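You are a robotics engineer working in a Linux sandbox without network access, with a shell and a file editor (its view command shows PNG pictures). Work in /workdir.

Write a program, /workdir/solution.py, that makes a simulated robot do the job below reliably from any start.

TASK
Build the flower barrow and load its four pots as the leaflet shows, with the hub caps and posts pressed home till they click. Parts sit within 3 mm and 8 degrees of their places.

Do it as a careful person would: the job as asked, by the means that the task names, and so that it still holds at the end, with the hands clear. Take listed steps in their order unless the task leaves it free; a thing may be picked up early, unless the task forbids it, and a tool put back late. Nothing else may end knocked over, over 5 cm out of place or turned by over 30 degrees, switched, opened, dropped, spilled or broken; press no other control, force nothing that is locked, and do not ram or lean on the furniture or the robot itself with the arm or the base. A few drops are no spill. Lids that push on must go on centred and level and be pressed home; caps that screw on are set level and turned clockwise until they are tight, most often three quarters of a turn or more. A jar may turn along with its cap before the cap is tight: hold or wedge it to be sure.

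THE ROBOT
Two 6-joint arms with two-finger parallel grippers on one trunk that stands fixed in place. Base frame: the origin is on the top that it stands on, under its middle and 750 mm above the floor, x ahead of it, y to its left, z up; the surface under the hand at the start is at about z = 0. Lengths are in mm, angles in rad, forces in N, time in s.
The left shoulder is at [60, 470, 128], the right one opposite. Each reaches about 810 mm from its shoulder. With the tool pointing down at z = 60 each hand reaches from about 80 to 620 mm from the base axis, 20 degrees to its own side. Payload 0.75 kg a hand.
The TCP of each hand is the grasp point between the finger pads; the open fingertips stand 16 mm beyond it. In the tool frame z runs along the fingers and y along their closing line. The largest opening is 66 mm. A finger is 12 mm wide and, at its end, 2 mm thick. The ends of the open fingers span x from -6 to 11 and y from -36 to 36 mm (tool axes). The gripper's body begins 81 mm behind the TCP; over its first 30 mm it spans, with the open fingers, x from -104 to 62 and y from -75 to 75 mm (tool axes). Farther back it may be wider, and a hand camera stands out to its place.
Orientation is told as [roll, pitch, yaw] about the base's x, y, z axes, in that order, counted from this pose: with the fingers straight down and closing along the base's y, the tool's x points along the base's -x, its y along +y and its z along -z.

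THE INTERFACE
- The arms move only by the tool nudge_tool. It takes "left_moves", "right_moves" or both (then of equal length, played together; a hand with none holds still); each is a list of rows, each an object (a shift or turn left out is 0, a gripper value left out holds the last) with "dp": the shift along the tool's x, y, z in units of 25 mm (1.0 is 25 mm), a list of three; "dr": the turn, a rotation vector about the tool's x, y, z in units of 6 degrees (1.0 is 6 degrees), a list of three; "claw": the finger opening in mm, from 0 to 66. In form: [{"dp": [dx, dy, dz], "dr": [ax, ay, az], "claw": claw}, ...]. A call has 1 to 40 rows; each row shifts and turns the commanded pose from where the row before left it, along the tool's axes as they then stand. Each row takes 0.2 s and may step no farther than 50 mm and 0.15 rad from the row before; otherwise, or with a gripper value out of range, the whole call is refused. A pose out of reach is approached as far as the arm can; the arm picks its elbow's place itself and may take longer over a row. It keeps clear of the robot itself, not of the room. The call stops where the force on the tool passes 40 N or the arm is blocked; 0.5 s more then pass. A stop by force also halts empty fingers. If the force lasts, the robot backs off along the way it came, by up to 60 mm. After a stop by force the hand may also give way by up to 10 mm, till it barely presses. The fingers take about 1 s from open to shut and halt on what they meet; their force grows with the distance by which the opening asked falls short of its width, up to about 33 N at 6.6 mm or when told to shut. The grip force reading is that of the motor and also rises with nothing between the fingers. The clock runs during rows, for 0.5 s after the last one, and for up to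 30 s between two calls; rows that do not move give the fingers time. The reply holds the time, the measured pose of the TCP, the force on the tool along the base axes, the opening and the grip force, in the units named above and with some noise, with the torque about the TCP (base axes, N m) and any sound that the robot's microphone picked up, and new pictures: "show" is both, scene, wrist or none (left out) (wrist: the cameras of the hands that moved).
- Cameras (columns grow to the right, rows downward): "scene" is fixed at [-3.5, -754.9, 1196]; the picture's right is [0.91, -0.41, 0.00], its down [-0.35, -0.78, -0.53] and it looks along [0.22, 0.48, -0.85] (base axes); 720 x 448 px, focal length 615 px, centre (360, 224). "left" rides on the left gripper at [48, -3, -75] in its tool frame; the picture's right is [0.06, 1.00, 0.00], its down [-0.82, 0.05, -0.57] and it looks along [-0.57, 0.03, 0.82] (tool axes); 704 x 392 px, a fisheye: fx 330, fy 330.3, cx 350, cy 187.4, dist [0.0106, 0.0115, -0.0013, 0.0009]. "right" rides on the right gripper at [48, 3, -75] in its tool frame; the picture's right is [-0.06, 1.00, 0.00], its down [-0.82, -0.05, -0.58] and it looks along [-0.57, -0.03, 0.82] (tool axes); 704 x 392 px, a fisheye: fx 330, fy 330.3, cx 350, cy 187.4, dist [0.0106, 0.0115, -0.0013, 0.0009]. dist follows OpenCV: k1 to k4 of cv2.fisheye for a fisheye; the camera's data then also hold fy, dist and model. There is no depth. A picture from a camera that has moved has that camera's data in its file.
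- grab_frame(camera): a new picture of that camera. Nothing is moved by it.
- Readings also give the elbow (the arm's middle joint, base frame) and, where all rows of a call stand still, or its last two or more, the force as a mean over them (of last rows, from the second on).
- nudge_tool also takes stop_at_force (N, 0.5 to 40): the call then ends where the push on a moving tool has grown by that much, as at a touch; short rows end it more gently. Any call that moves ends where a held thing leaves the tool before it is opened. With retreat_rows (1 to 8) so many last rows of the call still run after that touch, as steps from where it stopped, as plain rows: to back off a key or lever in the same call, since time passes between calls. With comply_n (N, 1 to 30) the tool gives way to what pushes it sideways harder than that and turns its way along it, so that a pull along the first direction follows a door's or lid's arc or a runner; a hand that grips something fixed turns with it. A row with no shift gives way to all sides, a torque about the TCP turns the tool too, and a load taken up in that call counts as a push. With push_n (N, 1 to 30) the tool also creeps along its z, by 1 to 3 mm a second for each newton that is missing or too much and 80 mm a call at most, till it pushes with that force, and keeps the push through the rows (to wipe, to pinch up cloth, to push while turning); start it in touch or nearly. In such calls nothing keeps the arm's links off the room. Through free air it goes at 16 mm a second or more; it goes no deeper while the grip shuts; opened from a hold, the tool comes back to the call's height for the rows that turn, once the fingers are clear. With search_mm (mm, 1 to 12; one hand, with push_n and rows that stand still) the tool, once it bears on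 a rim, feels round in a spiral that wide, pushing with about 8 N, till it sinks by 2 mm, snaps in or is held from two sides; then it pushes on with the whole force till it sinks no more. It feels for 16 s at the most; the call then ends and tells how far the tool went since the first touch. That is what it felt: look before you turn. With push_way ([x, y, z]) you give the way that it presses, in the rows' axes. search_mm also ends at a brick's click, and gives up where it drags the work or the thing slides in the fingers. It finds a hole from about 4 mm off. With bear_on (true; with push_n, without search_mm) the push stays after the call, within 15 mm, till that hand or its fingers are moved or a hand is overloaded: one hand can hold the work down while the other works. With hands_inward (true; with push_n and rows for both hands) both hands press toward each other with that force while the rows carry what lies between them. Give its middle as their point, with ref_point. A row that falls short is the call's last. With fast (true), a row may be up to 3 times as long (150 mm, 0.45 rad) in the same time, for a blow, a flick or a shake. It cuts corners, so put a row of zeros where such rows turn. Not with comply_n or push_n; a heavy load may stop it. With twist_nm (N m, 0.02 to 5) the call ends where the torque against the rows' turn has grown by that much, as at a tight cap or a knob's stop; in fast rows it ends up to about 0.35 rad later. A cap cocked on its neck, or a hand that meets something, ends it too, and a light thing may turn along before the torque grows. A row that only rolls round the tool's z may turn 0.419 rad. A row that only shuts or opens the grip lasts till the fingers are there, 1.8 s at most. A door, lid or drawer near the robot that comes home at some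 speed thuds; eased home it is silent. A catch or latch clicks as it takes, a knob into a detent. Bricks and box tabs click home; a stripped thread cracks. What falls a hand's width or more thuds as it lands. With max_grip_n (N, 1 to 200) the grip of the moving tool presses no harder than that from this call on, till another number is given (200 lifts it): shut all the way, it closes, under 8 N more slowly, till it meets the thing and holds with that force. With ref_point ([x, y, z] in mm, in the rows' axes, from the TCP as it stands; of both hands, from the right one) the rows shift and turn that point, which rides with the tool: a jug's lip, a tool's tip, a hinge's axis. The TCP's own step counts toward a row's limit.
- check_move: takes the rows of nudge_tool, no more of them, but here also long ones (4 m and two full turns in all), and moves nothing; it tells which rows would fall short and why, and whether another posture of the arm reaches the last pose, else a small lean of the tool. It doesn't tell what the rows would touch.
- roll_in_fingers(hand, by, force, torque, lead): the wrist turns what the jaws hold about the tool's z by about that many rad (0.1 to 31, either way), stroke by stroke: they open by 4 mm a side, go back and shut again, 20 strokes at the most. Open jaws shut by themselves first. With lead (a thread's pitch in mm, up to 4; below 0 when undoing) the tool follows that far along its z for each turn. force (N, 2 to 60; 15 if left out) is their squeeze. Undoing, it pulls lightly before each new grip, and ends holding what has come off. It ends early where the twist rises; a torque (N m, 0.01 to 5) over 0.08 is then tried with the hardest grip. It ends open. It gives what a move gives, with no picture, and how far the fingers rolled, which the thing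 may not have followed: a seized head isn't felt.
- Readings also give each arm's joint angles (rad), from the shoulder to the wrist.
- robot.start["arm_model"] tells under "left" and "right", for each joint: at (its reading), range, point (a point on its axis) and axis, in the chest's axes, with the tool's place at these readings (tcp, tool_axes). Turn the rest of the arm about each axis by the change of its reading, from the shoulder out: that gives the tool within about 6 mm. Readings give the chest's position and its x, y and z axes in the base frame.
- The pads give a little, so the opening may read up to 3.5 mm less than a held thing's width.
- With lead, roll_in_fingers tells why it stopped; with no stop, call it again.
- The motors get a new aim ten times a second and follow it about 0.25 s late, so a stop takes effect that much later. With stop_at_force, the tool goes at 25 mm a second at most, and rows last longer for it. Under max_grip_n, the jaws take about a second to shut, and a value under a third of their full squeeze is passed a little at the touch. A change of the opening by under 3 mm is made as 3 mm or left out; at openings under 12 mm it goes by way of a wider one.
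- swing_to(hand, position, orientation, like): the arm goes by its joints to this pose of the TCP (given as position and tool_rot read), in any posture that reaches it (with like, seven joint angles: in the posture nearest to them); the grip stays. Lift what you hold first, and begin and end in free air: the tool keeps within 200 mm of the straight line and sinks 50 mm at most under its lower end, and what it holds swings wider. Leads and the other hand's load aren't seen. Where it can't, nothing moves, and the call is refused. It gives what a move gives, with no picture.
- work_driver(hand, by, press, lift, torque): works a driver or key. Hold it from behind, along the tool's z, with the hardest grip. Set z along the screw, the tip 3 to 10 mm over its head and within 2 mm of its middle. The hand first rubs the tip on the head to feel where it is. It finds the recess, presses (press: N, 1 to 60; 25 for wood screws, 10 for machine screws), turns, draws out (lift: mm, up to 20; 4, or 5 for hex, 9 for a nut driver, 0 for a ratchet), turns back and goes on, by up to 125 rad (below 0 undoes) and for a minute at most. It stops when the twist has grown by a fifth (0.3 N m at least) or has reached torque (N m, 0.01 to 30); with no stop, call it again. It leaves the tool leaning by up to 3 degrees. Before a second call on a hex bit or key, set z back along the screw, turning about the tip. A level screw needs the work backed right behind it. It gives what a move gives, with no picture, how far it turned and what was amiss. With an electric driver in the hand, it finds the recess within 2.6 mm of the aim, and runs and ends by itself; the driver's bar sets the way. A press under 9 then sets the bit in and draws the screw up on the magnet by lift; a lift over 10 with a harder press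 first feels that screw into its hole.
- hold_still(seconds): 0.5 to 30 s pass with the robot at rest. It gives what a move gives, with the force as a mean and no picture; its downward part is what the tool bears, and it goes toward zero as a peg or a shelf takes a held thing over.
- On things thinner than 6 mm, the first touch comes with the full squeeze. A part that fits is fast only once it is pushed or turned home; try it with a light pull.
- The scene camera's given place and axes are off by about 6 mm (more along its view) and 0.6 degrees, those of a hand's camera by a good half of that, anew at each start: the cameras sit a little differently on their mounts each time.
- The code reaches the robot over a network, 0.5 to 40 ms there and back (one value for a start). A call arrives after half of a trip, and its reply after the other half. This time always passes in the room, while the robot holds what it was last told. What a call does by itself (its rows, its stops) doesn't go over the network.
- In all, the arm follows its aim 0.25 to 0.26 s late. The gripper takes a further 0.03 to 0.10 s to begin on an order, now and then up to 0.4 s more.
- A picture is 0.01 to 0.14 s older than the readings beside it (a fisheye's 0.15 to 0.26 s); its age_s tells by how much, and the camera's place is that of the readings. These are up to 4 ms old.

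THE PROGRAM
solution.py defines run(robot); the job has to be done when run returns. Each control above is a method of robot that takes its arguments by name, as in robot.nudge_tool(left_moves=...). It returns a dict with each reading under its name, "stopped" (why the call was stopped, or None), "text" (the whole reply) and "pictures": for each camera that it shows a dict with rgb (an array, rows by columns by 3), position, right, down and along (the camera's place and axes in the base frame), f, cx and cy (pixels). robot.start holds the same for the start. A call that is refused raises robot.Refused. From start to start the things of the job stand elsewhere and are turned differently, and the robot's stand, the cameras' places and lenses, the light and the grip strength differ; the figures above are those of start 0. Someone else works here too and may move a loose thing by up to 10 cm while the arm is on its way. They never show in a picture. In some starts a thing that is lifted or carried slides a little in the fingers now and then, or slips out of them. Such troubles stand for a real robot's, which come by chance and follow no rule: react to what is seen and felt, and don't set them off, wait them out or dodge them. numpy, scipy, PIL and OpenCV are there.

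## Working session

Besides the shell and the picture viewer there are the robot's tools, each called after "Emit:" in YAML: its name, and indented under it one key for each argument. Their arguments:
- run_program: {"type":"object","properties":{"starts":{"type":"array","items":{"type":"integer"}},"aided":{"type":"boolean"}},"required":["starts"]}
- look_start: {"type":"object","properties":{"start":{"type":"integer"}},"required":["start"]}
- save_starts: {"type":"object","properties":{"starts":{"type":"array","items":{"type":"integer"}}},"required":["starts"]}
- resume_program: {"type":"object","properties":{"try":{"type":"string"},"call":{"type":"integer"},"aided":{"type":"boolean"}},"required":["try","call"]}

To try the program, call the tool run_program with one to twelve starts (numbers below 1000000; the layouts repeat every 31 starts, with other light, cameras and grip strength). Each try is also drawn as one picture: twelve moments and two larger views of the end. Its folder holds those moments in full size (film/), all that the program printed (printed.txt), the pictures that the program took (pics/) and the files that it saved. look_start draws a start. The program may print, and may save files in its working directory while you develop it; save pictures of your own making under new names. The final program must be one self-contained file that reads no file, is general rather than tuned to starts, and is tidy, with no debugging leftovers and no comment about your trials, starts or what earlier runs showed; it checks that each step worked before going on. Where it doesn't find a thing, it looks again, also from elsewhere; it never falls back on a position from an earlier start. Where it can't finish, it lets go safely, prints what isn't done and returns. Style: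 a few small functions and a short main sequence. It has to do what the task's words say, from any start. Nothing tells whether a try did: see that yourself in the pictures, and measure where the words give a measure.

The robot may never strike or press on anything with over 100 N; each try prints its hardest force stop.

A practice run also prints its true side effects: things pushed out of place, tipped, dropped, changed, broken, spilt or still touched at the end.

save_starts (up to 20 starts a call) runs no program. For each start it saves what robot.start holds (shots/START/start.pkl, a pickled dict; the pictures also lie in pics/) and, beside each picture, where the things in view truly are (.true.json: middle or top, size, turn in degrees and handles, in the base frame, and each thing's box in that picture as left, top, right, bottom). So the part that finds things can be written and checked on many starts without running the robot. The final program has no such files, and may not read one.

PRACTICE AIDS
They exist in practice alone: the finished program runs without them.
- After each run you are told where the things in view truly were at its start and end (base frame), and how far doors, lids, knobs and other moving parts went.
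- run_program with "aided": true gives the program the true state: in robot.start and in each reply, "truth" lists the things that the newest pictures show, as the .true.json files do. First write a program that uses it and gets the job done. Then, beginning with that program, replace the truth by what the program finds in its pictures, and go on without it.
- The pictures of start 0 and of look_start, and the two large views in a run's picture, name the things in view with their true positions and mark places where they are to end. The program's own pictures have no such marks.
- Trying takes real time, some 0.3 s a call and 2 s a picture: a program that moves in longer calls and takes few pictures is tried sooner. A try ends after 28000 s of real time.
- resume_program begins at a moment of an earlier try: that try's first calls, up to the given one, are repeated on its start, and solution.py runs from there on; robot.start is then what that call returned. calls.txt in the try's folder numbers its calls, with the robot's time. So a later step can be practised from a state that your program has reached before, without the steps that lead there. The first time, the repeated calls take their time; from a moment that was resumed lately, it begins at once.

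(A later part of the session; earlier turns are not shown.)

```bash
cd /workdir; cat src/c_vision.py src/d_arm.py
```

```text
# ---------------------------------------------------------------- pictures

HUES = {WOOD: (0, 0, 0.045), WHITE: (-0.07, 0.12, 0.05), GREY: (-0.15, 0.3, 0.06), TAN: (0.14, -0.2, 0.07),
        GREEN: (-0.52, 0, 0.14), MOSS: (-0.38, -0.45, 0.12), PINK: (0.65, 0.33, 0.18), BLUE: (-0.41, 0.54, 0.13),
        PURPLE: (0.2, 0.6, 0.14), YELLOW: (0.16, -0.85, 0.17)}


def sigmoid(x):
    return 1 / (1 + np.exp(-np.clip(x, -30, 30)))


def sample(image, pixels):
    pixels = pixels.astype(np.float32)
    return cv2.remap(image, pixels[..., 0], pixels[..., 1], cv2.INTER_LINEAR, borderMode=cv2.BORDER_REPLICATE)


def tints_of(rgb):
    """How much each pixel is of each colour; the table's own hue tells the cast of the light."""
    rgb = cv2.GaussianBlur(rgb, (0, 0), 0.7)
    hues = np.log((rgb[..., ::2] + 6) / (rgb[..., 1:2] + 6))
    dark, bright, glare = sigmoid((68 - rgb.max(2)) / 7), sigmoid((rgb[..., 0] - 248) / 2), sigmoid((rgb[..., 1] - 248) / 2)
    lit, cast = hues[dark + bright < 0.1][::7], np.array([0.16, -0.27], np.float32)
    for width in (0.06, 0.04, 0.03):
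        weights = np.exp(-0.5 * (norm(lit - cast) / width) ** 2)
        cast = (weights @ lit + 30 * cast) / (weights.sum() + 30)
    red, blue, odds = *np.moveaxis(hues - cast, 2, 0), {}
    for colour, (its_red, its_blue, width) in HUES.items():
        odds[colour] = np.exp(-0.5 * ((np.clip(its_red, red, red + 0.35 * bright) - its_red) ** 2 + (blue - its_blue) ** 2) / width ** 2)
        odds[colour] *= 1 - (glare if colour in (WOOD, WHITE, TAN, PINK) else bright)
        odds[colour] += glare * (colour in (WOOD, WHITE))
    total = sum(odds.values()) + 1e-3
    tints = {colour: odds[colour] / total * (1 - dark * (colour < GREEN)) for colour in odds}
    pale = tints[WOOD] + tints[WHITE]
    return {**tints, DARK: dark, PALE: pale, PRINT: tints[WHITE], INK: 1 - pale}


class View:
    """A hand camera's picture, taken from a pose, with the shape of the hands that block its sight."""

    def __init__(self, picture, pose, hands):
        self.rgb, self.pose, self.hands = picture["rgb"].astype(np.float32), pose, hands
        self.focal = np.array([picture["f"], picture["fy"]])
        self.centre, self.lens = np.array([picture["cx"], picture["cy"]]), picture["dist"]
        self.tints = tints_of(self.rgb)

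    def bend(self, angle):
        return angle * (1 + sum(k * angle ** (2 * i + 2) for i, k in enumerate(self.lens)))

    def project(self, points):
        seen = apply(inverse(self.pose), points)
        radius = norm(seen[..., :2])[..., None] + 1e-9
        return seen[..., :2] / radius * self.bend(np.arctan2(radius, seen[..., 2:])) * self.focal + self.centre

    def rays(self, pixels):
        flat = (pixels - self.centre) / self.focal
        angle = radius = norm(flat)[..., None] + 1e-9
        for _ in range(4):
            angle = angle * radius / self.bend(angle)
        return np.concatenate([flat / radius * np.sin(angle), np.cos(angle)], -1) @ self.pose[:3, :3].T

    def shows(self, pixels, margin=4):
        inside = (pixels > margin) & (pixels < np.array(self.rgb.shape[1::-1]) - margin)
        return inside.all(-1) & (norm(pixels - self.centre) < 339 - margin)


class Edges:
    """The edge points of a shape that a view should show, and the colours on either side of them."""

    def __init__(self, view, shape, pose, cover):
        self.view, eye = view, apply(inverse(pose), view.pose[:3, 3])
        points, tangents = shape.outline(eye)
        pixels, depth = view.project(apply(pose, points)), norm(points - eye)
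        along = view.project(apply(pose, points + tangents / 2)) - pixels
        keep = np.flatnonzero(view.shows(pixels) & (norm(along) * depth / view.focal[0] > 0.12))
        rays = unit(points[keep] - eye)
        keep = keep[(shape.cast(eye, rays, -0.25)[0] > depth[keep] - 0.5)
                    & (cover.cast(view.pose[:3, 3], rays @ pose[:3, :3].T, 0.8)[0] > depth[keep] - 1.5)]
        patches = np.c_[pixels[keep] // 3, (np.arctan2(*along[keep].T) + 0.5) % pi // 0.8]
        keep = keep[np.unique(patches, axis=0, return_index=True)[1]]
        self.points, self.along = points[keep], unit(along[keep])
        self.across = self.along[:, ::-1] * [1, -1]
        beside = [shape.cast(eye, view.rays(pixels[keep] + k * self.across) @ pose[:3, :3])[1] for k in (-1.8, 1.8, -3.8, 3.8)]
        self.sides = np.where(np.equal(beside[:2], beside[2:]), beside[:2], PLAIN)

    def pixels(self, pose):
        return self.view.project(apply(pose, self.points))

    def match(self, pose, reach):
        """Where the picture has an edge within reach of each point, and how well that suits."""
        steps, pixels = np.arange(-reach - 3, reach + 4.0), self.pixels(pose)
        lines = pixels[:, None] + steps[:, None] * self.across[:, None]
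        profile = sum(sample(self.view.rgb, lines + k * self.along[:, None]) for k in (-1.2, 0, 1.2)) / 3
        rise = norm(profile[:, 2:] - profile[:, :-2])
        inner, light = rise[:, 2:-2], (profile[:, 2:-4] + profile[:, 4:-2]).mean(2) / 2
        score = np.tanh(inner / (light + 25) / 0.3) * ((inner >= rise[:, 1:-3]) & (inner > rise[:, 3:-1]) & (inner > 5))
        for colour in set(self.sides.flat) - set(range(GREEN)):
            tint = sample(self.view.tints[colour], lines)
            tints = tint[:, :-6], tint[:, 6:]
            for i in (0, 1):
                mine = self.sides[i] == colour
                score[mine] *= tints[i][mine] * (1 - 0.85 * tints[1 - i][mine] * (self.sides[1 - i][mine, None] == 0))
        best, rows = (score * np.exp(-0.5 * (steps[3:-3] / (0.6 * reach + 0.5)) ** 2)).argmax(1), np.arange(len(score))
        a, b, c = (rise[rows, best + k] for k in (1, 2, 3))
        offset = steps[best + 3] + np.clip((a - c) / 2 / np.minimum(a - 2 * b + c, -1e-3), -0.6, 0.6)
        return pixels + offset[:, None] * self.across, score[rows, best] * (score[rows, best] > 0.08)


class Fit:
    """A shape's pose, fitted to a view's edges from a guess with a given spread (mm and degrees, in these axes)."""

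    def __init__(self, view, shape, guess, spread, cover, reaches, axes=np.eye(4)):
        self.pose, self.quality, self.count, self.good = guess, 0.0, 0, False
        prior = np.diag(1 / (np.array(spread) * ([1] * 3 + [pi / 180] * 3)) ** 2)

        def moved(six):
            return self.pose @ axes @ twist(six) @ inverse(axes)

        for stage, reach in enumerate(reaches):
            if stage % 2 == 0:
                edges = Edges(view, shape, self.pose, cover)
            if len(edges.points) < 8:
                return
            found, weights = edges.match(self.pose, reach)

            def misfit(pose):
                return ((edges.pixels(pose) - found) * edges.across).sum(1)

            errors, sizes = misfit(self.pose), [0.05] * 3 + [5e-4] * 3
            slopes = np.column_stack([(misfit(moved(d)) - errors) / d.sum() for d in np.diag(sizes)])
            for narrowing in (2, 3.5, 5, 6.5):
                scale = max(0.5, reach / narrowing)
                trust = weights / (1 + (errors / scale) ** 2) ** 1.5
                trust /= max(0.6, scale) ** 2 * max(1, trust.sum() / 60)
                pull = slopes.T @ (trust * errors) + prior @ untwist(inverse(guess @ axes) @ self.pose @ axes)
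                self.pose = moved(-np.linalg.solve(slopes.T @ (slopes * trust[:, None]) + prior, pull))
                errors = misfit(self.pose)
        matched = (abs(errors) < 1) & (weights > 0)
        self.quality, self.count = matched.mean(), matched.sum()
        self.good = bool(self.quality >= 0.5 and self.count >= 14)


# ---------------------------------------------------------------- the arms

DOWN = np.diag([-1.0, 1, -1, 1])
PINCH = np.array([3.5, 0, 11])
UPPER_ARM, CRANK, FOREARM, HAND, OPEN = 305.94, 0.1974, 300.0, 200.0, 66
LOWEST = np.array([-2.9, -1.7, 0.45, -2.9, 0.28, -2.95])
HIGHEST = np.array([2.9, 1.15, 3.0, 2.9, 2.12, 2.95])
STIFFNESS = np.array([300.0, 300, 300, 140, 140, 100])
HAND_BALLS = np.array(
    [(x, y, -93, 20) for x in (-12, 12) for y in np.linspace(-66, 66, 7)]
    + [(x, y, z, 20) for x, z in ((-96, -114), (-74, -126), (-46, -128)) for y in (-12, 12)]
    + [(51, 0, -86, 19), (32, 0, -92, 12), (-8, 0, -124, 36), (0, 0, -160, 42), (0, 0, -200, 48)], float)


def grip(pinch, tilt=0.0):
    """The tool's pose that pinches at this point along y; with a tilt it comes from -x, camera low."""
    return shift(*pinch) @ spin("y", -tilt) @ DOWN @ shift(*-PINCH)


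def hand_balls(opening):
    """Balls (x, y, z, radius) that cover the hand with a little to spare."""
    balls = [HAND_BALLS]
    for side, depth in product(SIDES, (15.5, 10, 3, -6, -17, -30, -45, -62)):
        a, b, c, d = np.array(finger_section(depth, opening, side))
        corners = [a, b, c, d] + [(a + b) / 2, (c + d) / 2, (b + d) / 2] * (depth < 0)
        balls.append(np.c_[corners, np.full(len(corners), 1.5 + (15.5 - depth) / 20)])
    return np.vstack(balls)


def move_balls(pose, balls):
    moved = balls.copy()
    moved[:, :3] = apply(pose, balls[:, :3])
    return moved


def comfort(joints):
    """How far the joints are from the ends of their useful ranges."""
    return -1.0 if joints is None else min((joints - LOWEST).min(), (HIGHEST - joints).min())


class Arm:
    """One arm. Its joints and pose are the true ones: the readings plus the calibrated offsets."""

    parent = None

    def __init__(self, robot, name):
        self.robot, self.name, self.side = robot, name, 1 if name == "right" else -1
        self.shoulder = np.array([60, -470 * self.side, 128.0])
        self.offsets, self.learnt = np.zeros(6), np.zeros((2, 6))
        self.mount = shift(48, 3 * self.side, -75) @ spin("z", 3.35 * self.side) @ spin("y", -35.06) @ spin("z", 90)
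        self.mate = self.aim = self.wanted = self.view = None
        self.claw, self.clicks = OPEN, 0
        self.read(robot.start)

    def links(self, joints):
        """The elbow's place and the tool's pose."""
        q = joints * [self.side, 1, 1, self.side, 1, self.side]
        elbow = shift(*self.shoulder) @ turn("z", q[0]) @ turn("y", q[1]) @ shift(60, 0, 300)
        wrist = elbow @ turn("y", q[2]) @ shift(z=FOREARM) @ turn("z", q[3]) @ turn("y", q[4])
        return elbow[:3, 3], wrist @ turn("z", q[5]) @ shift(z=HAND)

    def forward(self, joints):
        return self.links(joints)[1]

    def backward(self, pose):
        """The joint angles for a tool pose, or None if it is too far."""
        x, y, z = pose[:3, 3] - HAND * pose[:3, 2] - self.shoulder
        far = hypot(x, y, z)
        if not 60 < far < UPPER_ARM + FOREARM - 0.5:
            return None
        waist = atan2(y, x)
        shoulder = atan2(hypot(x, y), z) - acos((UPPER_ARM ** 2 + far ** 2 - FOREARM ** 2) / (2 * UPPER_ARM * far)) - CRANK
        elbow = pi - acos((UPPER_ARM ** 2 + FOREARM ** 2 - far ** 2) / (2 * UPPER_ARM * FOREARM)) + CRANK
        rest = turn("y", -shoulder - elbow) @ turn("z", -waist) @ pose
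        return np.array([self.side * waist, shoulder, elbow, self.side * atan2(rest[1, 2], rest[0, 2]),
                         acos(max(-1, min(1, rest[2, 2]))), self.side * atan2(rest[2, 1], -rest[2, 0])])

    def jacobian(self, joints):
        """The tool's shift and turn, in its own axes, for each joint's turn."""
        back = inverse(self.forward(joints))
        return np.column_stack([untwist(back @ self.forward(joints + d)) * 1e4 for d in np.eye(6) * 1e-4])

    def balls(self, joints, hand):
        """Balls that cover the forearm and, given in the tool's axes, the hand and its load."""
        elbow, tool = self.links(joints)
        wrist = tool[:3, 3] - HAND * tool[:3, 2]
        forearm = wrist + np.outer(np.linspace(0.15, 1, 6), elbow - wrist)
        return np.vstack([move_balls(tool, hand), np.c_[forearm, [48, 42, 38, 38, 42, 55]]])

    def read(self, reply):
        roll, pitch, yaw = reply[self.name + "_tool_rot"]
        self.told = shift(*reply[self.name + "_position"]) @ turn("z", yaw) @ turn("y", pitch) @ turn("x", roll) @ DOWN
        self.raw = np.delete(reply[self.name + "_joint angles"], 2)
        finer = self.backward(self.told)
        if finer is not None and abs(finer - self.raw).max() < 0.02:
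            self.raw = finer
        self.width = reply[self.name + "_grip_width"]

    def call(self, control, **arguments):
        """Calls the robot, and takes in the readings of both arms and what was heard."""
        try:
            reply = getattr(self.robot, control)(**arguments)
        except self.robot.Refused as refusal:
            raise Trouble(f"a move of the {self.name} arm was refused: {refusal}") from refusal
        heard = " ".join(line for line in reply["text"].splitlines() if "heard" in line)
        self.clicks += heard.count("snap") + heard.count("click") - heard.count("pop")
        for arm in self, self.mate:
            arm.read(reply)
            if reply["stopped"]:
                arm.aim, arm.wanted = arm.told, None
        if reply["stopped"]:
            raise Trouble(f"the {self.name} arm was {reply['stopped']}")
        return reply

    @property
    def joints(self):
        return self.raw + self.offsets

    @property
    def pose(self):
        return self.forward(self.joints)

    def slack(self, joints):
        """How far the aim has to lead each joint against its friction, when it turns down and when up."""
        elbow, tool = self.links(joints)
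        load = 0.0083 * norm((elbow - self.shoulder)[:2]) + 0.0132 * norm((tool[:3, 3] - HAND * tool[:3, 2] - self.shoulder)[:2])
        return self.learnt + np.array([[-3, -12 - 4.2 * load, -14, -3, -4, -3], [3, -2, 2, 3, 3, 3]]) / 1000

    def anchor(self):
        """Gives the arm an aim that is known: the pose that it has."""
        rot = self.told @ DOWN
        angles = [atan2(rot[2, 1], rot[2, 2]), atan2(-rot[2, 0], hypot(rot[0, 0], rot[1, 0])), heading(rot)]
        self.aim = self.told
        self.call("swing_to", hand=self.name, position=self.aim[:3, 3].tolist(), orientation=angles)

    def send(self, aims, rest=2, **options):
        """Plays rows through these aims for the motors, then rests."""
        rows = []
        for aim in aims:
            step = untwist(inverse(self.aim) @ aim)
            count = int(max(norm(step[:3]) / 48, norm(step[3:]) / 0.145)) + 1
            for _ in range(count):
                rows.append({"dp": (step[:3] / count / 25).tolist(), "dr": (np.degrees(step[3:]) / count / 6).tolist()})
                self.aim = self.aim @ twist(step / count)
                step[:3] = step[:3] @ twist(step / count)[:3, :3]
        rows += [{} for _ in range(rest)]
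        for first in range(0, len(rows), 40):
            reply = self.call("nudge_tool", **{self.name + "_moves": rows[first:first + 40]}, **options)
        return reply

    def follow(self, path, free=True, **options):
        """Leads the joints through a path, making up for their friction; in free air it learns that friction."""
        aims, before = [], self.joints if free or self.wanted is None else self.wanted
        for joints in path:
            down, up = self.slack(joints)
            way = np.clip((joints - before) / 0.0006, -1, 1)
            lead = (up + down) / 2 + way * (up - down) / 2 - self.offsets
            aims += [self.forward(before + lead)] * (not aims) + [self.forward(joints + lead)]
            before = joints
        self.wanted = None
        self.send(aims, **options)
        if free:
            lesson = np.clip(before - self.joints, -0.012, 0.012) * np.array([0.45 - 0.2 * way, 0.45 + 0.2 * way])
            self.learnt = np.clip(self.learnt + lesson, -0.025, 0.025)

    def strained(self, pose, force, point=PINCH):
        """The joint angles to aim for so as to press with this force at a point of the tool."""
        joints, push = self.backward(pose), force @ pose[:3, :3]
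        if comfort(joints) < -0.07:
            raise Trouble(f"the {self.name} arm can't reach its work")
        return joints + self.jacobian(joints).T @ np.concatenate([push, np.cross(point, push)]) / 1000 / STIFFNESS

    def press(self, steps, point=PINCH):
        """Goes through (pose, force) steps in touch with something."""
        path = [self.strained(pose, force, point) for pose, force in steps]
        self.follow(path, free=False)
        self.wanted = path[-1]

    def relax(self):
        """Stops pressing, and stays."""
        self.wanted = None
        self.follow([self.joints], free=False)

    def line(self, goal, step=12.0):
        """The joints along the straight way to a pose."""
        start = self.pose
        change = untwist(inverse(start) @ goal)
        count = int(max(norm(change[:3]) / step, norm(change[3:]) / 0.08)) + 1
        path = [self.backward(start @ twist(change * (i + 1) / count)) for i in range(count)]
        if min(map(comfort, path)) < -0.07 or abs(np.diff([self.joints] + path, axis=0)).max() > 0.5:
            raise Trouble(f"the {self.name} arm can't go straight to its goal")
        return path

    def slide(self, goal, step=12.0, **options):
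        return self.follow(self.line(goal, step), **options)

    def settle(self, goal, tolerance, tries=3, points=(PINCH,), lax=np.zeros(3)):
        """Goes to a pose in free air and corrects till these points are near their places; along lax it matters less."""
        for _ in range(tries):
            errors = apply(self.pose, points) - apply(goal, points)
            if norm(errors - 0.6 * np.outer(errors @ lax, lax)).max() < tolerance:
                return
            self.slide(goal)

    def set_claw(self, opening):
        self.claw = opening
        self.call("nudge_tool", **{self.name + "_moves": [{"claw": float(opening)}, {}, {}]})

    def hand_shape(self, joints):
        """The hand and the forearm, as they block the other hand's sight."""
        shape = Shape().include(fingers_shape(self.width), self.forward(joints))
        for *centre, radius in self.balls(joints, HAND_BALLS):
            shape.solid(centre + radius * np.vstack([np.eye(3), -np.eye(3)]) * 1.3, DARK)
        return shape

    def look(self):
        picture = self.send([], show="wrist")["pictures"][self.name]
        hands = self.mate.hand_shape(self.mate.joints).include(fingers_shape(self.width), self.pose)
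        self.view = View(picture, self.pose @ self.mount, hands)
        return self.view
```

```bash
cd /workdir; cat src/e_things.py src/fa_seeing.py
```

```text
# ---------------------------------------------------------------- the things

UPRIGHT = [np.eye(4)]
ROUND = [spin("z", a) for a in range(0, 360, 15)]
EITHER_WAY = ROUND[::12]
LEANS = (0, 12, -12, 24, -24)
FLAT = spin("x", 90)


class Kind:
    """What parts of one sort have in common.

    bulk: rough boxes (x, y and z ranges) or upright cylinders (radius, z range) to keep clear of
    grips: the ways to hold it, as (tool pose in its axes, width there, drawback)
    spins: the turns that leave it looking the same
    rests: the ways it can lie on the table
    pegs: the points that must meet their holes, and depth: how far these go in
    play: how much wider than the part the fingers open to take it
    snaps: whether it clicks home
    """

    def __init__(self, shape, bulk, grips=(), spins=EITHER_WAY, rests=UPRIGHT, pegs=(), depth=0, play=14, snaps=False):
        self.shape, self.grips, self.spins, self.rests = shape, grips, spins, rests
        self.pegs, self.depth, self.play, self.snaps = np.array(pegs, float), depth, play, snaps
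        self.bulk, skin = [], Shape(11)
        for *across, zs in bulk:
            ranges = np.array([*across, zs] if len(across) == 2 else [(-across[0], across[0])] * 2 + [zs], float)
            self.bulk.append((shift(*ranges.mean(1)), np.diff(ranges).ravel() / 2, len(across) == 1))
            if len(across) == 2:
                skin.box(*ranges)
            else:
                for z in np.linspace(*zs, 2 + (zs[1] - zs[0]) // 15):
                    skin.ring(z * Z, Z, across[0])
        self.balls = np.c_[skin.points, np.zeros(len(skin.points))]


def grips(pinch, width, tilts, drawback=0, axes=np.eye(4)):
    """Grips at a point, the first tilt being the best."""
    return [(axes @ grip(pinch, tilt), width, drawback + abs(tilt - tilts[0]) / 5) for tilt in tilts]


def flat_grips(pinch, width):
    """Grips across a plate that lies on either face, at either end."""
    x, y, z = pinch
    return [way for i, k in product(SIDES, SIDES) for way in grips((i * x, k * y, z), width, (0,), 15, spin("x", 90 * k))]


def pot_kind(clay, flowers):
    return Kind(pot_shape(clay, flowers), [(21.5, (0, 36)), (15, (36, 50))], grips((0, 0, 30), 42.5, LEANS + (35, -35)), ROUND,
                UPRIGHT + [shift(z=11.6) @ spin("y", 71)], [(0, 0, 0)], 9)


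BODY = Kind(body_shape(), [((-120, 120), (-40, 40), (0, 54)), ((-63, -47), (-69, 69), (22, 38)), ((120, 162), (-32, 32), (44, 53))],
            grips((0, 0, 53.5), 20, LEANS, 0, spin("z", 90)) + grips((0, 0, 53.5), 20, LEANS, 0, spin("z", -90)), UPRIGHT, play=20)
BLOCK = Kind(block_shape(), [((-85, 85), (-100, 100), (0, 20))])
WHEEL = Kind(wheel_shape(), [(29, (-4, 4))], grips((0, 0, 20), 8, (0,), 0, FLAT) + grips((0, 0, 3), 58, (50, 46, -42), 10),
             ROUND + [spin("x", 180) @ s for s in ROUND], [shift(z=4), shift(z=29) @ FLAT], [(0, 0, 0)], 16)
CAP = Kind(cap_shape(), [(9, (0, 16))], grips((0, 0, 9.5), 18, (54, 50, 46, -42, -38)) + grips((0, 0, 8.5), 18, LEANS + (135, -135), 5),
           ROUND, UPRIGHT + [shift(z=9) @ FLAT, shift(z=16) @ FLAT @ FLAT], [(0, 0, 0)], 8, 18, True)
POTS = {"white pot": pot_kind(PALE, PINK), "blue pot": pot_kind(BLUE, YELLOW),
        "yellow pot": pot_kind(YELLOW, PURPLE), "purple pot": pot_kind(PURPLE, PALE)}
RAIL = Kind(rail_shape(), [((-85, 85), (-3, 3), (-8, 25))],
            [way for x in (0, 50, -50) for way in grips((x, 0, 18), 6, (0, -8, 8), abs(x) / 8)] + flat_grips((43.6, 12, 2), 24.5),
            rests=[shift(z=3) @ FLAT], pegs=[(65, 0, -8), (-65, 0, -8)], depth=8)
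POST = Kind(post_shape(), [(6, (-8, 116))], grips((0, 0, 66), 12, LEANS) + grips((-2, 0, 66), 12, (45,), 12) + grips((2, 0, 66), 12, (-45,), 12),
            ROUND, [shift(y=54, z=6) @ FLAT], [(0, 0, -8)], 8, 18, True)
AWNING = Kind(awning_shape(), [((-122, 122), (-30, 30), (0, 23))], grips((0, 0, 9), 59, LEANS),
              pegs=[(108, 0, 12), (-108, 0, 12)], depth=11)
SIGN = Kind(sign_shape(), [((-35, 35), (-2, 2), (-9, 24))],
            [way for x in (0, 16, -16) for way in grips((x, 0, 15), 4, LEANS, abs(x) / 4)] + flat_grips((24, 12, 3), 24),
            rests=[shift(z=2) @ FLAT], pegs=[(10, 0, -9), (-10, 0, -9)], depth=9)
LEAFLET = Kind(leaflet_shape(), [((27 * i, 193), (-215, 215), (0, 53 * i + 53)) for i in range(5)])
STAND = Kind(Shape(), [(48, (0, 110)), ((-250, 15), (-28, 28), (0, 600))])
FOOT = Kind(Shape(), [(104, (0, 18)), (74, (0, 85)), (62, (0, 170)), ((-200, -60), (-52, 52), (0, 65))])
UNSEEN = Kind(Shape(), [((-100, 700), (-650, 650), (0, 140)), ((440, 700), (-340, 340), (0, 200)), ((475, 700), (-340, 340), (0, 265))])
BARROW = Kind(Shape(), [((-122, 122), (-40, 40), (0, 170)), ((-84, -26), (-78, 78), (0, 59)), ((120, 162), (-32, 32), (0, 53))])

ON_TABLE = {"body": BODY, "block": BLOCK, "awning": AWNING, "leaflet": LEAFLET, **POTS, "cap 1": CAP, "cap 2": CAP}
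ON_BLOCK = {"wheel 1": (WHEEL, shift(46, 78, 37) @ FLAT), "wheel 2": (WHEEL, shift(-40, 78, 37) @ FLAT),
            "rail 1": (RAIL, shift(0, -75, 20)), "rail 2": (RAIL, shift(0, -30, 20)),
            "post 1": (POST, shift(0, 25, 20)), "post 2": (POST, shift(-55, 25, 20)), "sign": (SIGN, shift(52, 25, 20))}


class Thing:
    """A thing with its pose relative to what carries it: another thing, a hand or (None) the table.

    While it is lost, its pose is where it was last; its homes are the (carrier, pose) that it may have dropped into.
    """

    def __init__(self, name, kind, local=np.eye(4), parent=None, lost=False):
        self.name, self.kind, self.local, self.parent, self.lost = name, kind, local, parent, lost
        self.homes = [(parent, local)] if parent else []

    @property
    def pose(self):
        return self.local if self.parent is None else self.parent.pose @ self.local

    @property
    def root(self):
        return self.parent.root if isinstance(self.parent, Thing) else self

    def put(self, pose, parent):
        self.local, self.parent = pose if parent is None else inverse(parent.pose) @ pose, parent

    def rides_on(self, carrier):
        return self is carrier or self.parent is carrier or isinstance(self.parent, Thing) and self.parent.rides_on(carrier)

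    def ground(self):
        """Takes out the small tilt and rise that sightings have given to the body or the block under it."""
        if self.root.kind in (BODY, BLOCK) and self.root.parent is None:
            self.root.local = level(self.root.local)


class Room:
    """What an arm has to keep clear of: the table, these things, and the balls that cover the other arm."""

    def __init__(self, things, others=np.zeros((0, 4))):
        bulk = [(thing.pose @ box, half, round_) for thing in things for box, half, round_ in thing.kind.bulk]
        self.frames = np.array([inverse(box)[:3] for box, _, _ in bulk]).reshape(-1, 3, 4)
        self.halves = np.array([half for _, half, _ in bulk]).reshape(-1, 3)
        self.rounds, self.others = np.array([round_ for _, _, round_ in bulk], bool), others

    def gap(self, balls, fine=False, table=True):
        """The least clearance; if fine, that of small balls counts for more, as fingertips may go near."""
        middle = balls[:, :3].mean(0)
        reach = norm(balls[:, :3] - middle).max() + 70
        near = norm(np.maximum(abs(self.frames @ np.append(middle, 1)) - self.halves, 0)) < reach
        gaps = balls[:, 2] if table else np.full(len(balls), 99.0)
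        if near.any():
            local = abs(self.frames[near, :, :3] @ balls[:, :3].T + self.frames[near, :, 3:])
            rounds = self.rounds[near]
            local[rounds, 0], local[rounds, 1] = np.hypot(local[rounds, 0], local[rounds, 1]), 0
            out = local - self.halves[near, :, None]
            gaps = np.minimum(gaps, (np.sqrt((np.maximum(out, 0) ** 2).sum(1)) + np.minimum(out.max(1), 0)).min(0))
        others = self.others[norm(self.others[:, :3] - middle) < reach + 55]
        if len(others):
            gaps = np.minimum(gaps, (cdist(balls[:, :3], others[:, :3]) - others[:, 3] - 6).min(1))
        gaps = gaps - balls[:, 3]
        return (gaps / np.clip(balls[:, 3] / 6, 0.25, 1)).min() if fine else gaps.min()

    def gap_to(self, thing, pose):
        return self.gap(move_balls(pose, thing.kind.balls), table=False)


class Cell:
    """The two arms and all that is known of the table."""

    def __init__(self, robot):
        self.left, self.right = self.arms = Arm(robot, "left"), Arm(robot, "right")
        self.left.mate, self.right.mate = self.right, self.left
        self.things = [Thing(name, kind, shift(z=-999), lost=True) for name, kind in ON_TABLE.items()]
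        self.things += [Thing(name, kind, slot, self["block"]) for name, (kind, slot) in ON_BLOCK.items()]
        self.things += [Thing("foot", FOOT, shift(*arm.shoulder[:2])) for arm in self.arms]
        self.things += [Thing("stand", STAND), Thing("unseen", UNSEEN)]
        self.dice = np.random.default_rng(0)

    def __getitem__(self, name):
        return next(thing for thing in self.things if thing.name == name)

    @property
    def clicks(self):
        """How many push fits are home, by what was heard."""
        return self.left.clicks + self.right.clicks

    def riders(self, carrier):
        return [thing for thing in self.things if thing.rides_on(carrier)]

    def load(self, arm):
        return next((thing for thing in self.things if thing.parent is arm), None)

    def laden_hand(self, arm):
        back = inverse(arm.pose)
        return np.vstack([hand_balls(arm.width)] + [move_balls(back @ t.pose, t.kind.balls) for t in self.riders(arm)])

    def room(self, arm, without=(), busy=None):
        """The room for an arm; busy: the balls that the other one fills, if not those it fills now."""
        busy = arm.mate.balls(arm.mate.joints, hand_balls(arm.mate.width)) if busy is None else busy
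        return Room([t for t in self.things if t not in without and not t.rides_on(arm)], busy)

    def scenery(self, without=()):
        shape = Shape()
        for thing in self.things:
            if not (thing in without or thing.lost or thing.root.lost):
                shape.include(thing.kind.shape, thing.pose)
        return shape

    def cover(self, view, without=()):
        """Everything that may hide something in a view."""
        return self.scenery(without).include(view.hands)

    def route(self, arm, goal):
        """Joint angles that lead to the goal, clear of everything."""
        room, hand, start = self.room(arm), self.laden_hand(arm), arm.joints
        ends = [(arm.forward(q), room.gap(arm.balls(q, hand))) for q in (start, goal)]

        def clear(joints):
            pose = arm.forward(joints)
            needed = min([14] + [gap - 1.5 + 0.15 * apart(pose, end) for end, gap in ends])
            return room.gap(arm.balls(joints, hand)) > needed

        def passable(a, b):
            return all(map(clear, self.dice.permutation(between(arm, [a, b]))))

        if passable(start, goal):
            return between(arm, [start, goal])
        trees = [[start]], [[goal]]
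        for attempt in range(600):
            mine, theirs = trees[attempt % 2], trees[1 - attempt % 2]
            if attempt < 10:
                way, corner = mine[0], raised(arm, mine[0][0], 110 + 50 * (attempt // 2))
            else:
                way = mine[self.dice.integers(len(mine))]
                corner = withdrawn(arm, way[-1], self.dice)
            if corner is not None and passable(way[-1], corner):
                mine.append(way + [corner])
                for other in sorted(theirs, key=lambda other: len(other) + norm(other[-1] - corner))[:5]:
                    if passable(corner, other[-1]):
                        return between(arm, (mine[-1] + other[::-1])[::1 - 2 * (attempt % 2)])
        raise Trouble(f"the {arm.name} arm finds no clear way")

    def travel(self, arm, goal):
        joints = arm.backward(goal)
        if comfort(joints) < -0.05:
            raise Trouble(f"the {arm.name} arm can't reach its goal")
        arm.follow(self.route(arm, joints))

    def park(self, arm):
        rest = shift(250, -420 * arm.side, 290) @ DOWN
        if apart(arm.pose, rest) > 40:
            self.travel(arm, rest)


def raised(arm, joints, height):
    """The joints with the tool lifted to this height, drawn in as far as the reach demands."""
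    pose = arm.forward(joints)
    inward = unit((arm.shoulder - pose[:3, 3]) * [1, 1, 0])
    for draw in range(0, 160, 10):
        lifted = arm.backward(shift(*draw * inward + max(0, height - pose[2, 3]) * Z) @ pose)
        if height > pose[2, 3] and comfort(lifted) >= min(0, comfort(joints)) and abs(lifted - joints).max() < 1.6:
            return lifted
    return None


def withdrawn(arm, joints, dice):
    """The joints after a random step, most often up, back along the tool or toward the shoulder."""
    pose = arm.forward(joints)
    ways = np.array([Z, -pose[:3, 2], unit((arm.shoulder - pose[:3, 3]) * [1, 1, 0]), unit(dice.normal(size=3))])
    moved = arm.backward(shift(*dice.random(4) ** 2 * 130 @ ways) @ pose)
    if moved is None or abs(moved - joints).max() > 1.6:
        return None
    return np.clip(moved + dice.normal(0, [0.1, 0, 0, 0.3, 0.3, 0.8]) * (dice.random() < 0.4), LOWEST, HIGHEST)


def between(arm, corners):
    """Short steps from corner to corner, with a pause at each."""
    path = []
    for a, b in zip(corners, corners[1:]):
        count = int(max(apart(arm.forward(a), arm.forward(b)) / 32, abs(b - a).max() / 0.125)) + 1
        path += [a + (b - a) * (i + 1) / count for i in range(count)] + [b]
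    return path[:-1]


# ---------------------------------------------------------------- looking

ROUGH = (12, 12, 2, 1, 1, 6)
LOOSE = (6, 6, 1.5, 0.6, 0.6, 4)
NUDGED = (2, 2, 0.7, 0.3, 0.3, 1)
SEATED = (2, 2, 2, 3, 3, 3)
HELD = (1.5, 0.4, 1.5, 1.5, 4, 1)


def calibrate_mount(arm):
    """Finds where the camera truly sits, from the open fingers in its picture."""
    view = arm.look()
    fit = Fit(view, fingers_shape(arm.width), arm.pose, (6, 6, 6, 0.2, 0.2, 0.2), Shape(), (30, 22, 16, 12, 8, 5, 3, 2, 2))
    arm.mount = inverse(fit.pose) @ view.pose


def vantage(target, distance, course, tilt, side):
    """The tool's pose from which the camera has a target in the free part of its picture."""
    facing = shift(*target) @ spin("z", course) @ spin("y", -tilt) @ spin("x", side)
    return facing @ DOWN @ shift(0.34 * distance - 48, 0, 75 - 0.94 * distance)


def viewpoints(cell, arm, targets, distances, tilts, clearance=35):
    """Random tool poses, within reach and clear of everything, that look at these targets."""
    room, hand = cell.room(arm), cell.laden_hand(arm)
    for target in targets:
        tool = vantage(target, *cell.dice.uniform(*zip(distances, (-180, 180), tilts, (-18, 18))))
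        joints = arm.backward(tool)
        if comfort(joints) > 0.12 and room.gap(arm.balls(joints, hand)) > clearance:
            yield tool


def imagined(arm, tool, scenery):
    """The camera as it would be with the tool at this pose, and all that would block its sight."""
    lens = copy(arm.view)
    lens.pose = tool @ arm.mount
    return lens, copy(scenery).include(fingers_shape(arm.width), tool)


def look_at(cell, thing, arms, distances=(150, 280), merit=lambda tool: 1):
    """Takes a picture from where an empty hand sees the most of a thing."""
    middle, ways = apply(thing.pose, thing.kind.balls[:, :3].mean(0)), []
    for arm in arms:
        scenery = cell.scenery([thing]).include(arm.mate.hand_shape(arm.mate.joints))
        for tool in islice(viewpoints(cell, arm, [middle] * 400, distances, (-55, 35), 25), 25):
            lens, cover = imagined(arm, tool, scenery)
            shown = len(Edges(lens, thing.kind.shape, thing.pose, cover).points)
            ways.append((shown * merit(tool) / (1 + norm(arm.backward(tool) - arm.joints) / 10), arm, tool))
    if not ways:
        raise Trouble(f"no hand can get a look at the {thing.name}")
    _, arm, tool = max(ways, key=first)
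    cell.travel(arm, tool)
    return arm.look()


def best_fit(view, shape, guess, spread, cover, starts, axes):
    """Fits a shape near the guess and, unless that is clearly right, from these other starts as well."""
    def fit(start, reaches):
        return Fit(view, shape, start, spread, cover, reaches, axes)

    def merit(result):
        return result.quality ** 2 * result.count

    best = max(fit(guess, (3, 2)), fit(guess, (8, 5, 3, 2)), key=merit)
    if best.quality < 0.7 and len(starts):
        wide = fit(max((fit(start, (12, 8, 5, 3)) for start in starts), key=merit).pose, (3, 2))
        if merit(wide) > 1.3 * merit(best):
            return wide
    return best


def search(cell, view, thing, spread, doubt=0):
    """The best fit of a thing that may be this far from where it is expected; the spread is in level axes."""
    pace = 0.05 * apart(view.pose, thing.pose)
    steps = np.arange(-(doubt // pace), doubt // pace + 1) * pace
    starts = [shift(x, y) @ thing.pose for x, y in product(steps, steps)] * (doubt > 0)
    axes = inverse(thing.pose) @ shift(*thing.pose[:3, 3])
    return best_fit(view, thing.kind.shape, thing.pose, spread, cell.cover(view, [thing]), starts, axes)


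def sight(cell, view, thing, spread, doubt=0, alone=False):
    """Corrects where a thing stands, along with what carries it unless alone; tells whether it was seen."""
    fit = search(cell, view, thing, spread, doubt)
    if fit.good:
        moved = thing if alone else thing.root
        moved.put(fit.pose @ inverse(thing.pose) @ moved.pose, moved.parent)
    return fit.good


def sight_load(cell, view, part, spread=HELD, slides=(-4, 0, 4)):
    """Corrects how a part lies in the fingers; tells whether it was seen."""
    pinch = inverse(part.local) @ shift(*PINCH)
    starts = [part.pose @ pinch @ shift(x, 0, z) @ spin("y", a) @ inverse(pinch) for x, z, a in product(slides, (0, 4), (-12, 0, 12))]
    fit = best_fit(view, part.kind.shape, part.pose, spread, cell.cover(view, [part]), starts, pinch)
    if fit.good:
        part.put(fit.pose, part.parent)
    return fit.good


def solve_offsets(cell, sightings):
    """Finds the joint offsets, and the body's place, that best explain how the body was seen; gives the misfit."""
    body = cell["body"]

    def place(x):
        return shift(x[12], x[13]) @ body.pose @ turn("z", x[14] / 100)

    def misfit(x):
        offsets, back = dict(zip(cell.arms, x[:12].reshape(2, 6) / 100)), inverse(place(x))
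        errors = [untwist(back @ arm.forward(raw + offsets[arm]) @ arm.mount @ seen) * [1.4, 1.4, 1.4, 130, 200, 250]
                  for arm, raw, seen in sightings]
        return np.concatenate(errors + [x[:12] / np.tile([2.5, 1.2, 1.2, 4, 3, 4], 2)])

    best = least_squares(misfit, np.concatenate([arm.offsets * 100 for arm in cell.arms] + [np.zeros(3)]), loss="soft_l1")
    cell.left.offsets, cell.right.offsets = best.x[:12].reshape(2, 6) / 100
    body.local = place(best.x)
    return abs(best.fun).max()


def calibrate_joints(cell):
    """Each hand looks at the body from several sides; the readings are corrected till the views agree."""
    body, sightings, misfit = cell["body"], [], 99
    body.ground()
    for arm in cell.arms:
        tools = viewpoints(cell, arm, [apply(body.pose, (0, 0, 50))] * 600, (235, 320), (-35, 35), 25)
        choice, visited, seen = list(map(arm.backward, tools)), [arm.joints], 0
        while seen < 6 and len(visited) < min(seen + 6, len(choice)):
            visited.append(max(choice, key=lambda q: norm((q - visited) * [1, 1, 1, 1.5, 1, 0.5]).min()))
            cell.travel(arm, arm.forward(visited[-1]))
            view = arm.look()
            fit = search(cell, view, body, (30, 30, 12, 3, 3, 5), 30 if seen < 2 else 15)
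            if fit.quality > 0.6 and fit.count > 100:
                sightings.append((arm, arm.raw, inverse(view.pose) @ fit.pose))
                misfit, seen = solve_offsets(cell, sightings), seen + 1
        cell.park(arm)
        if seen < 4 or misfit > 12:
            raise Trouble(f"the {arm.name} hand's views of the body don't agree")
```

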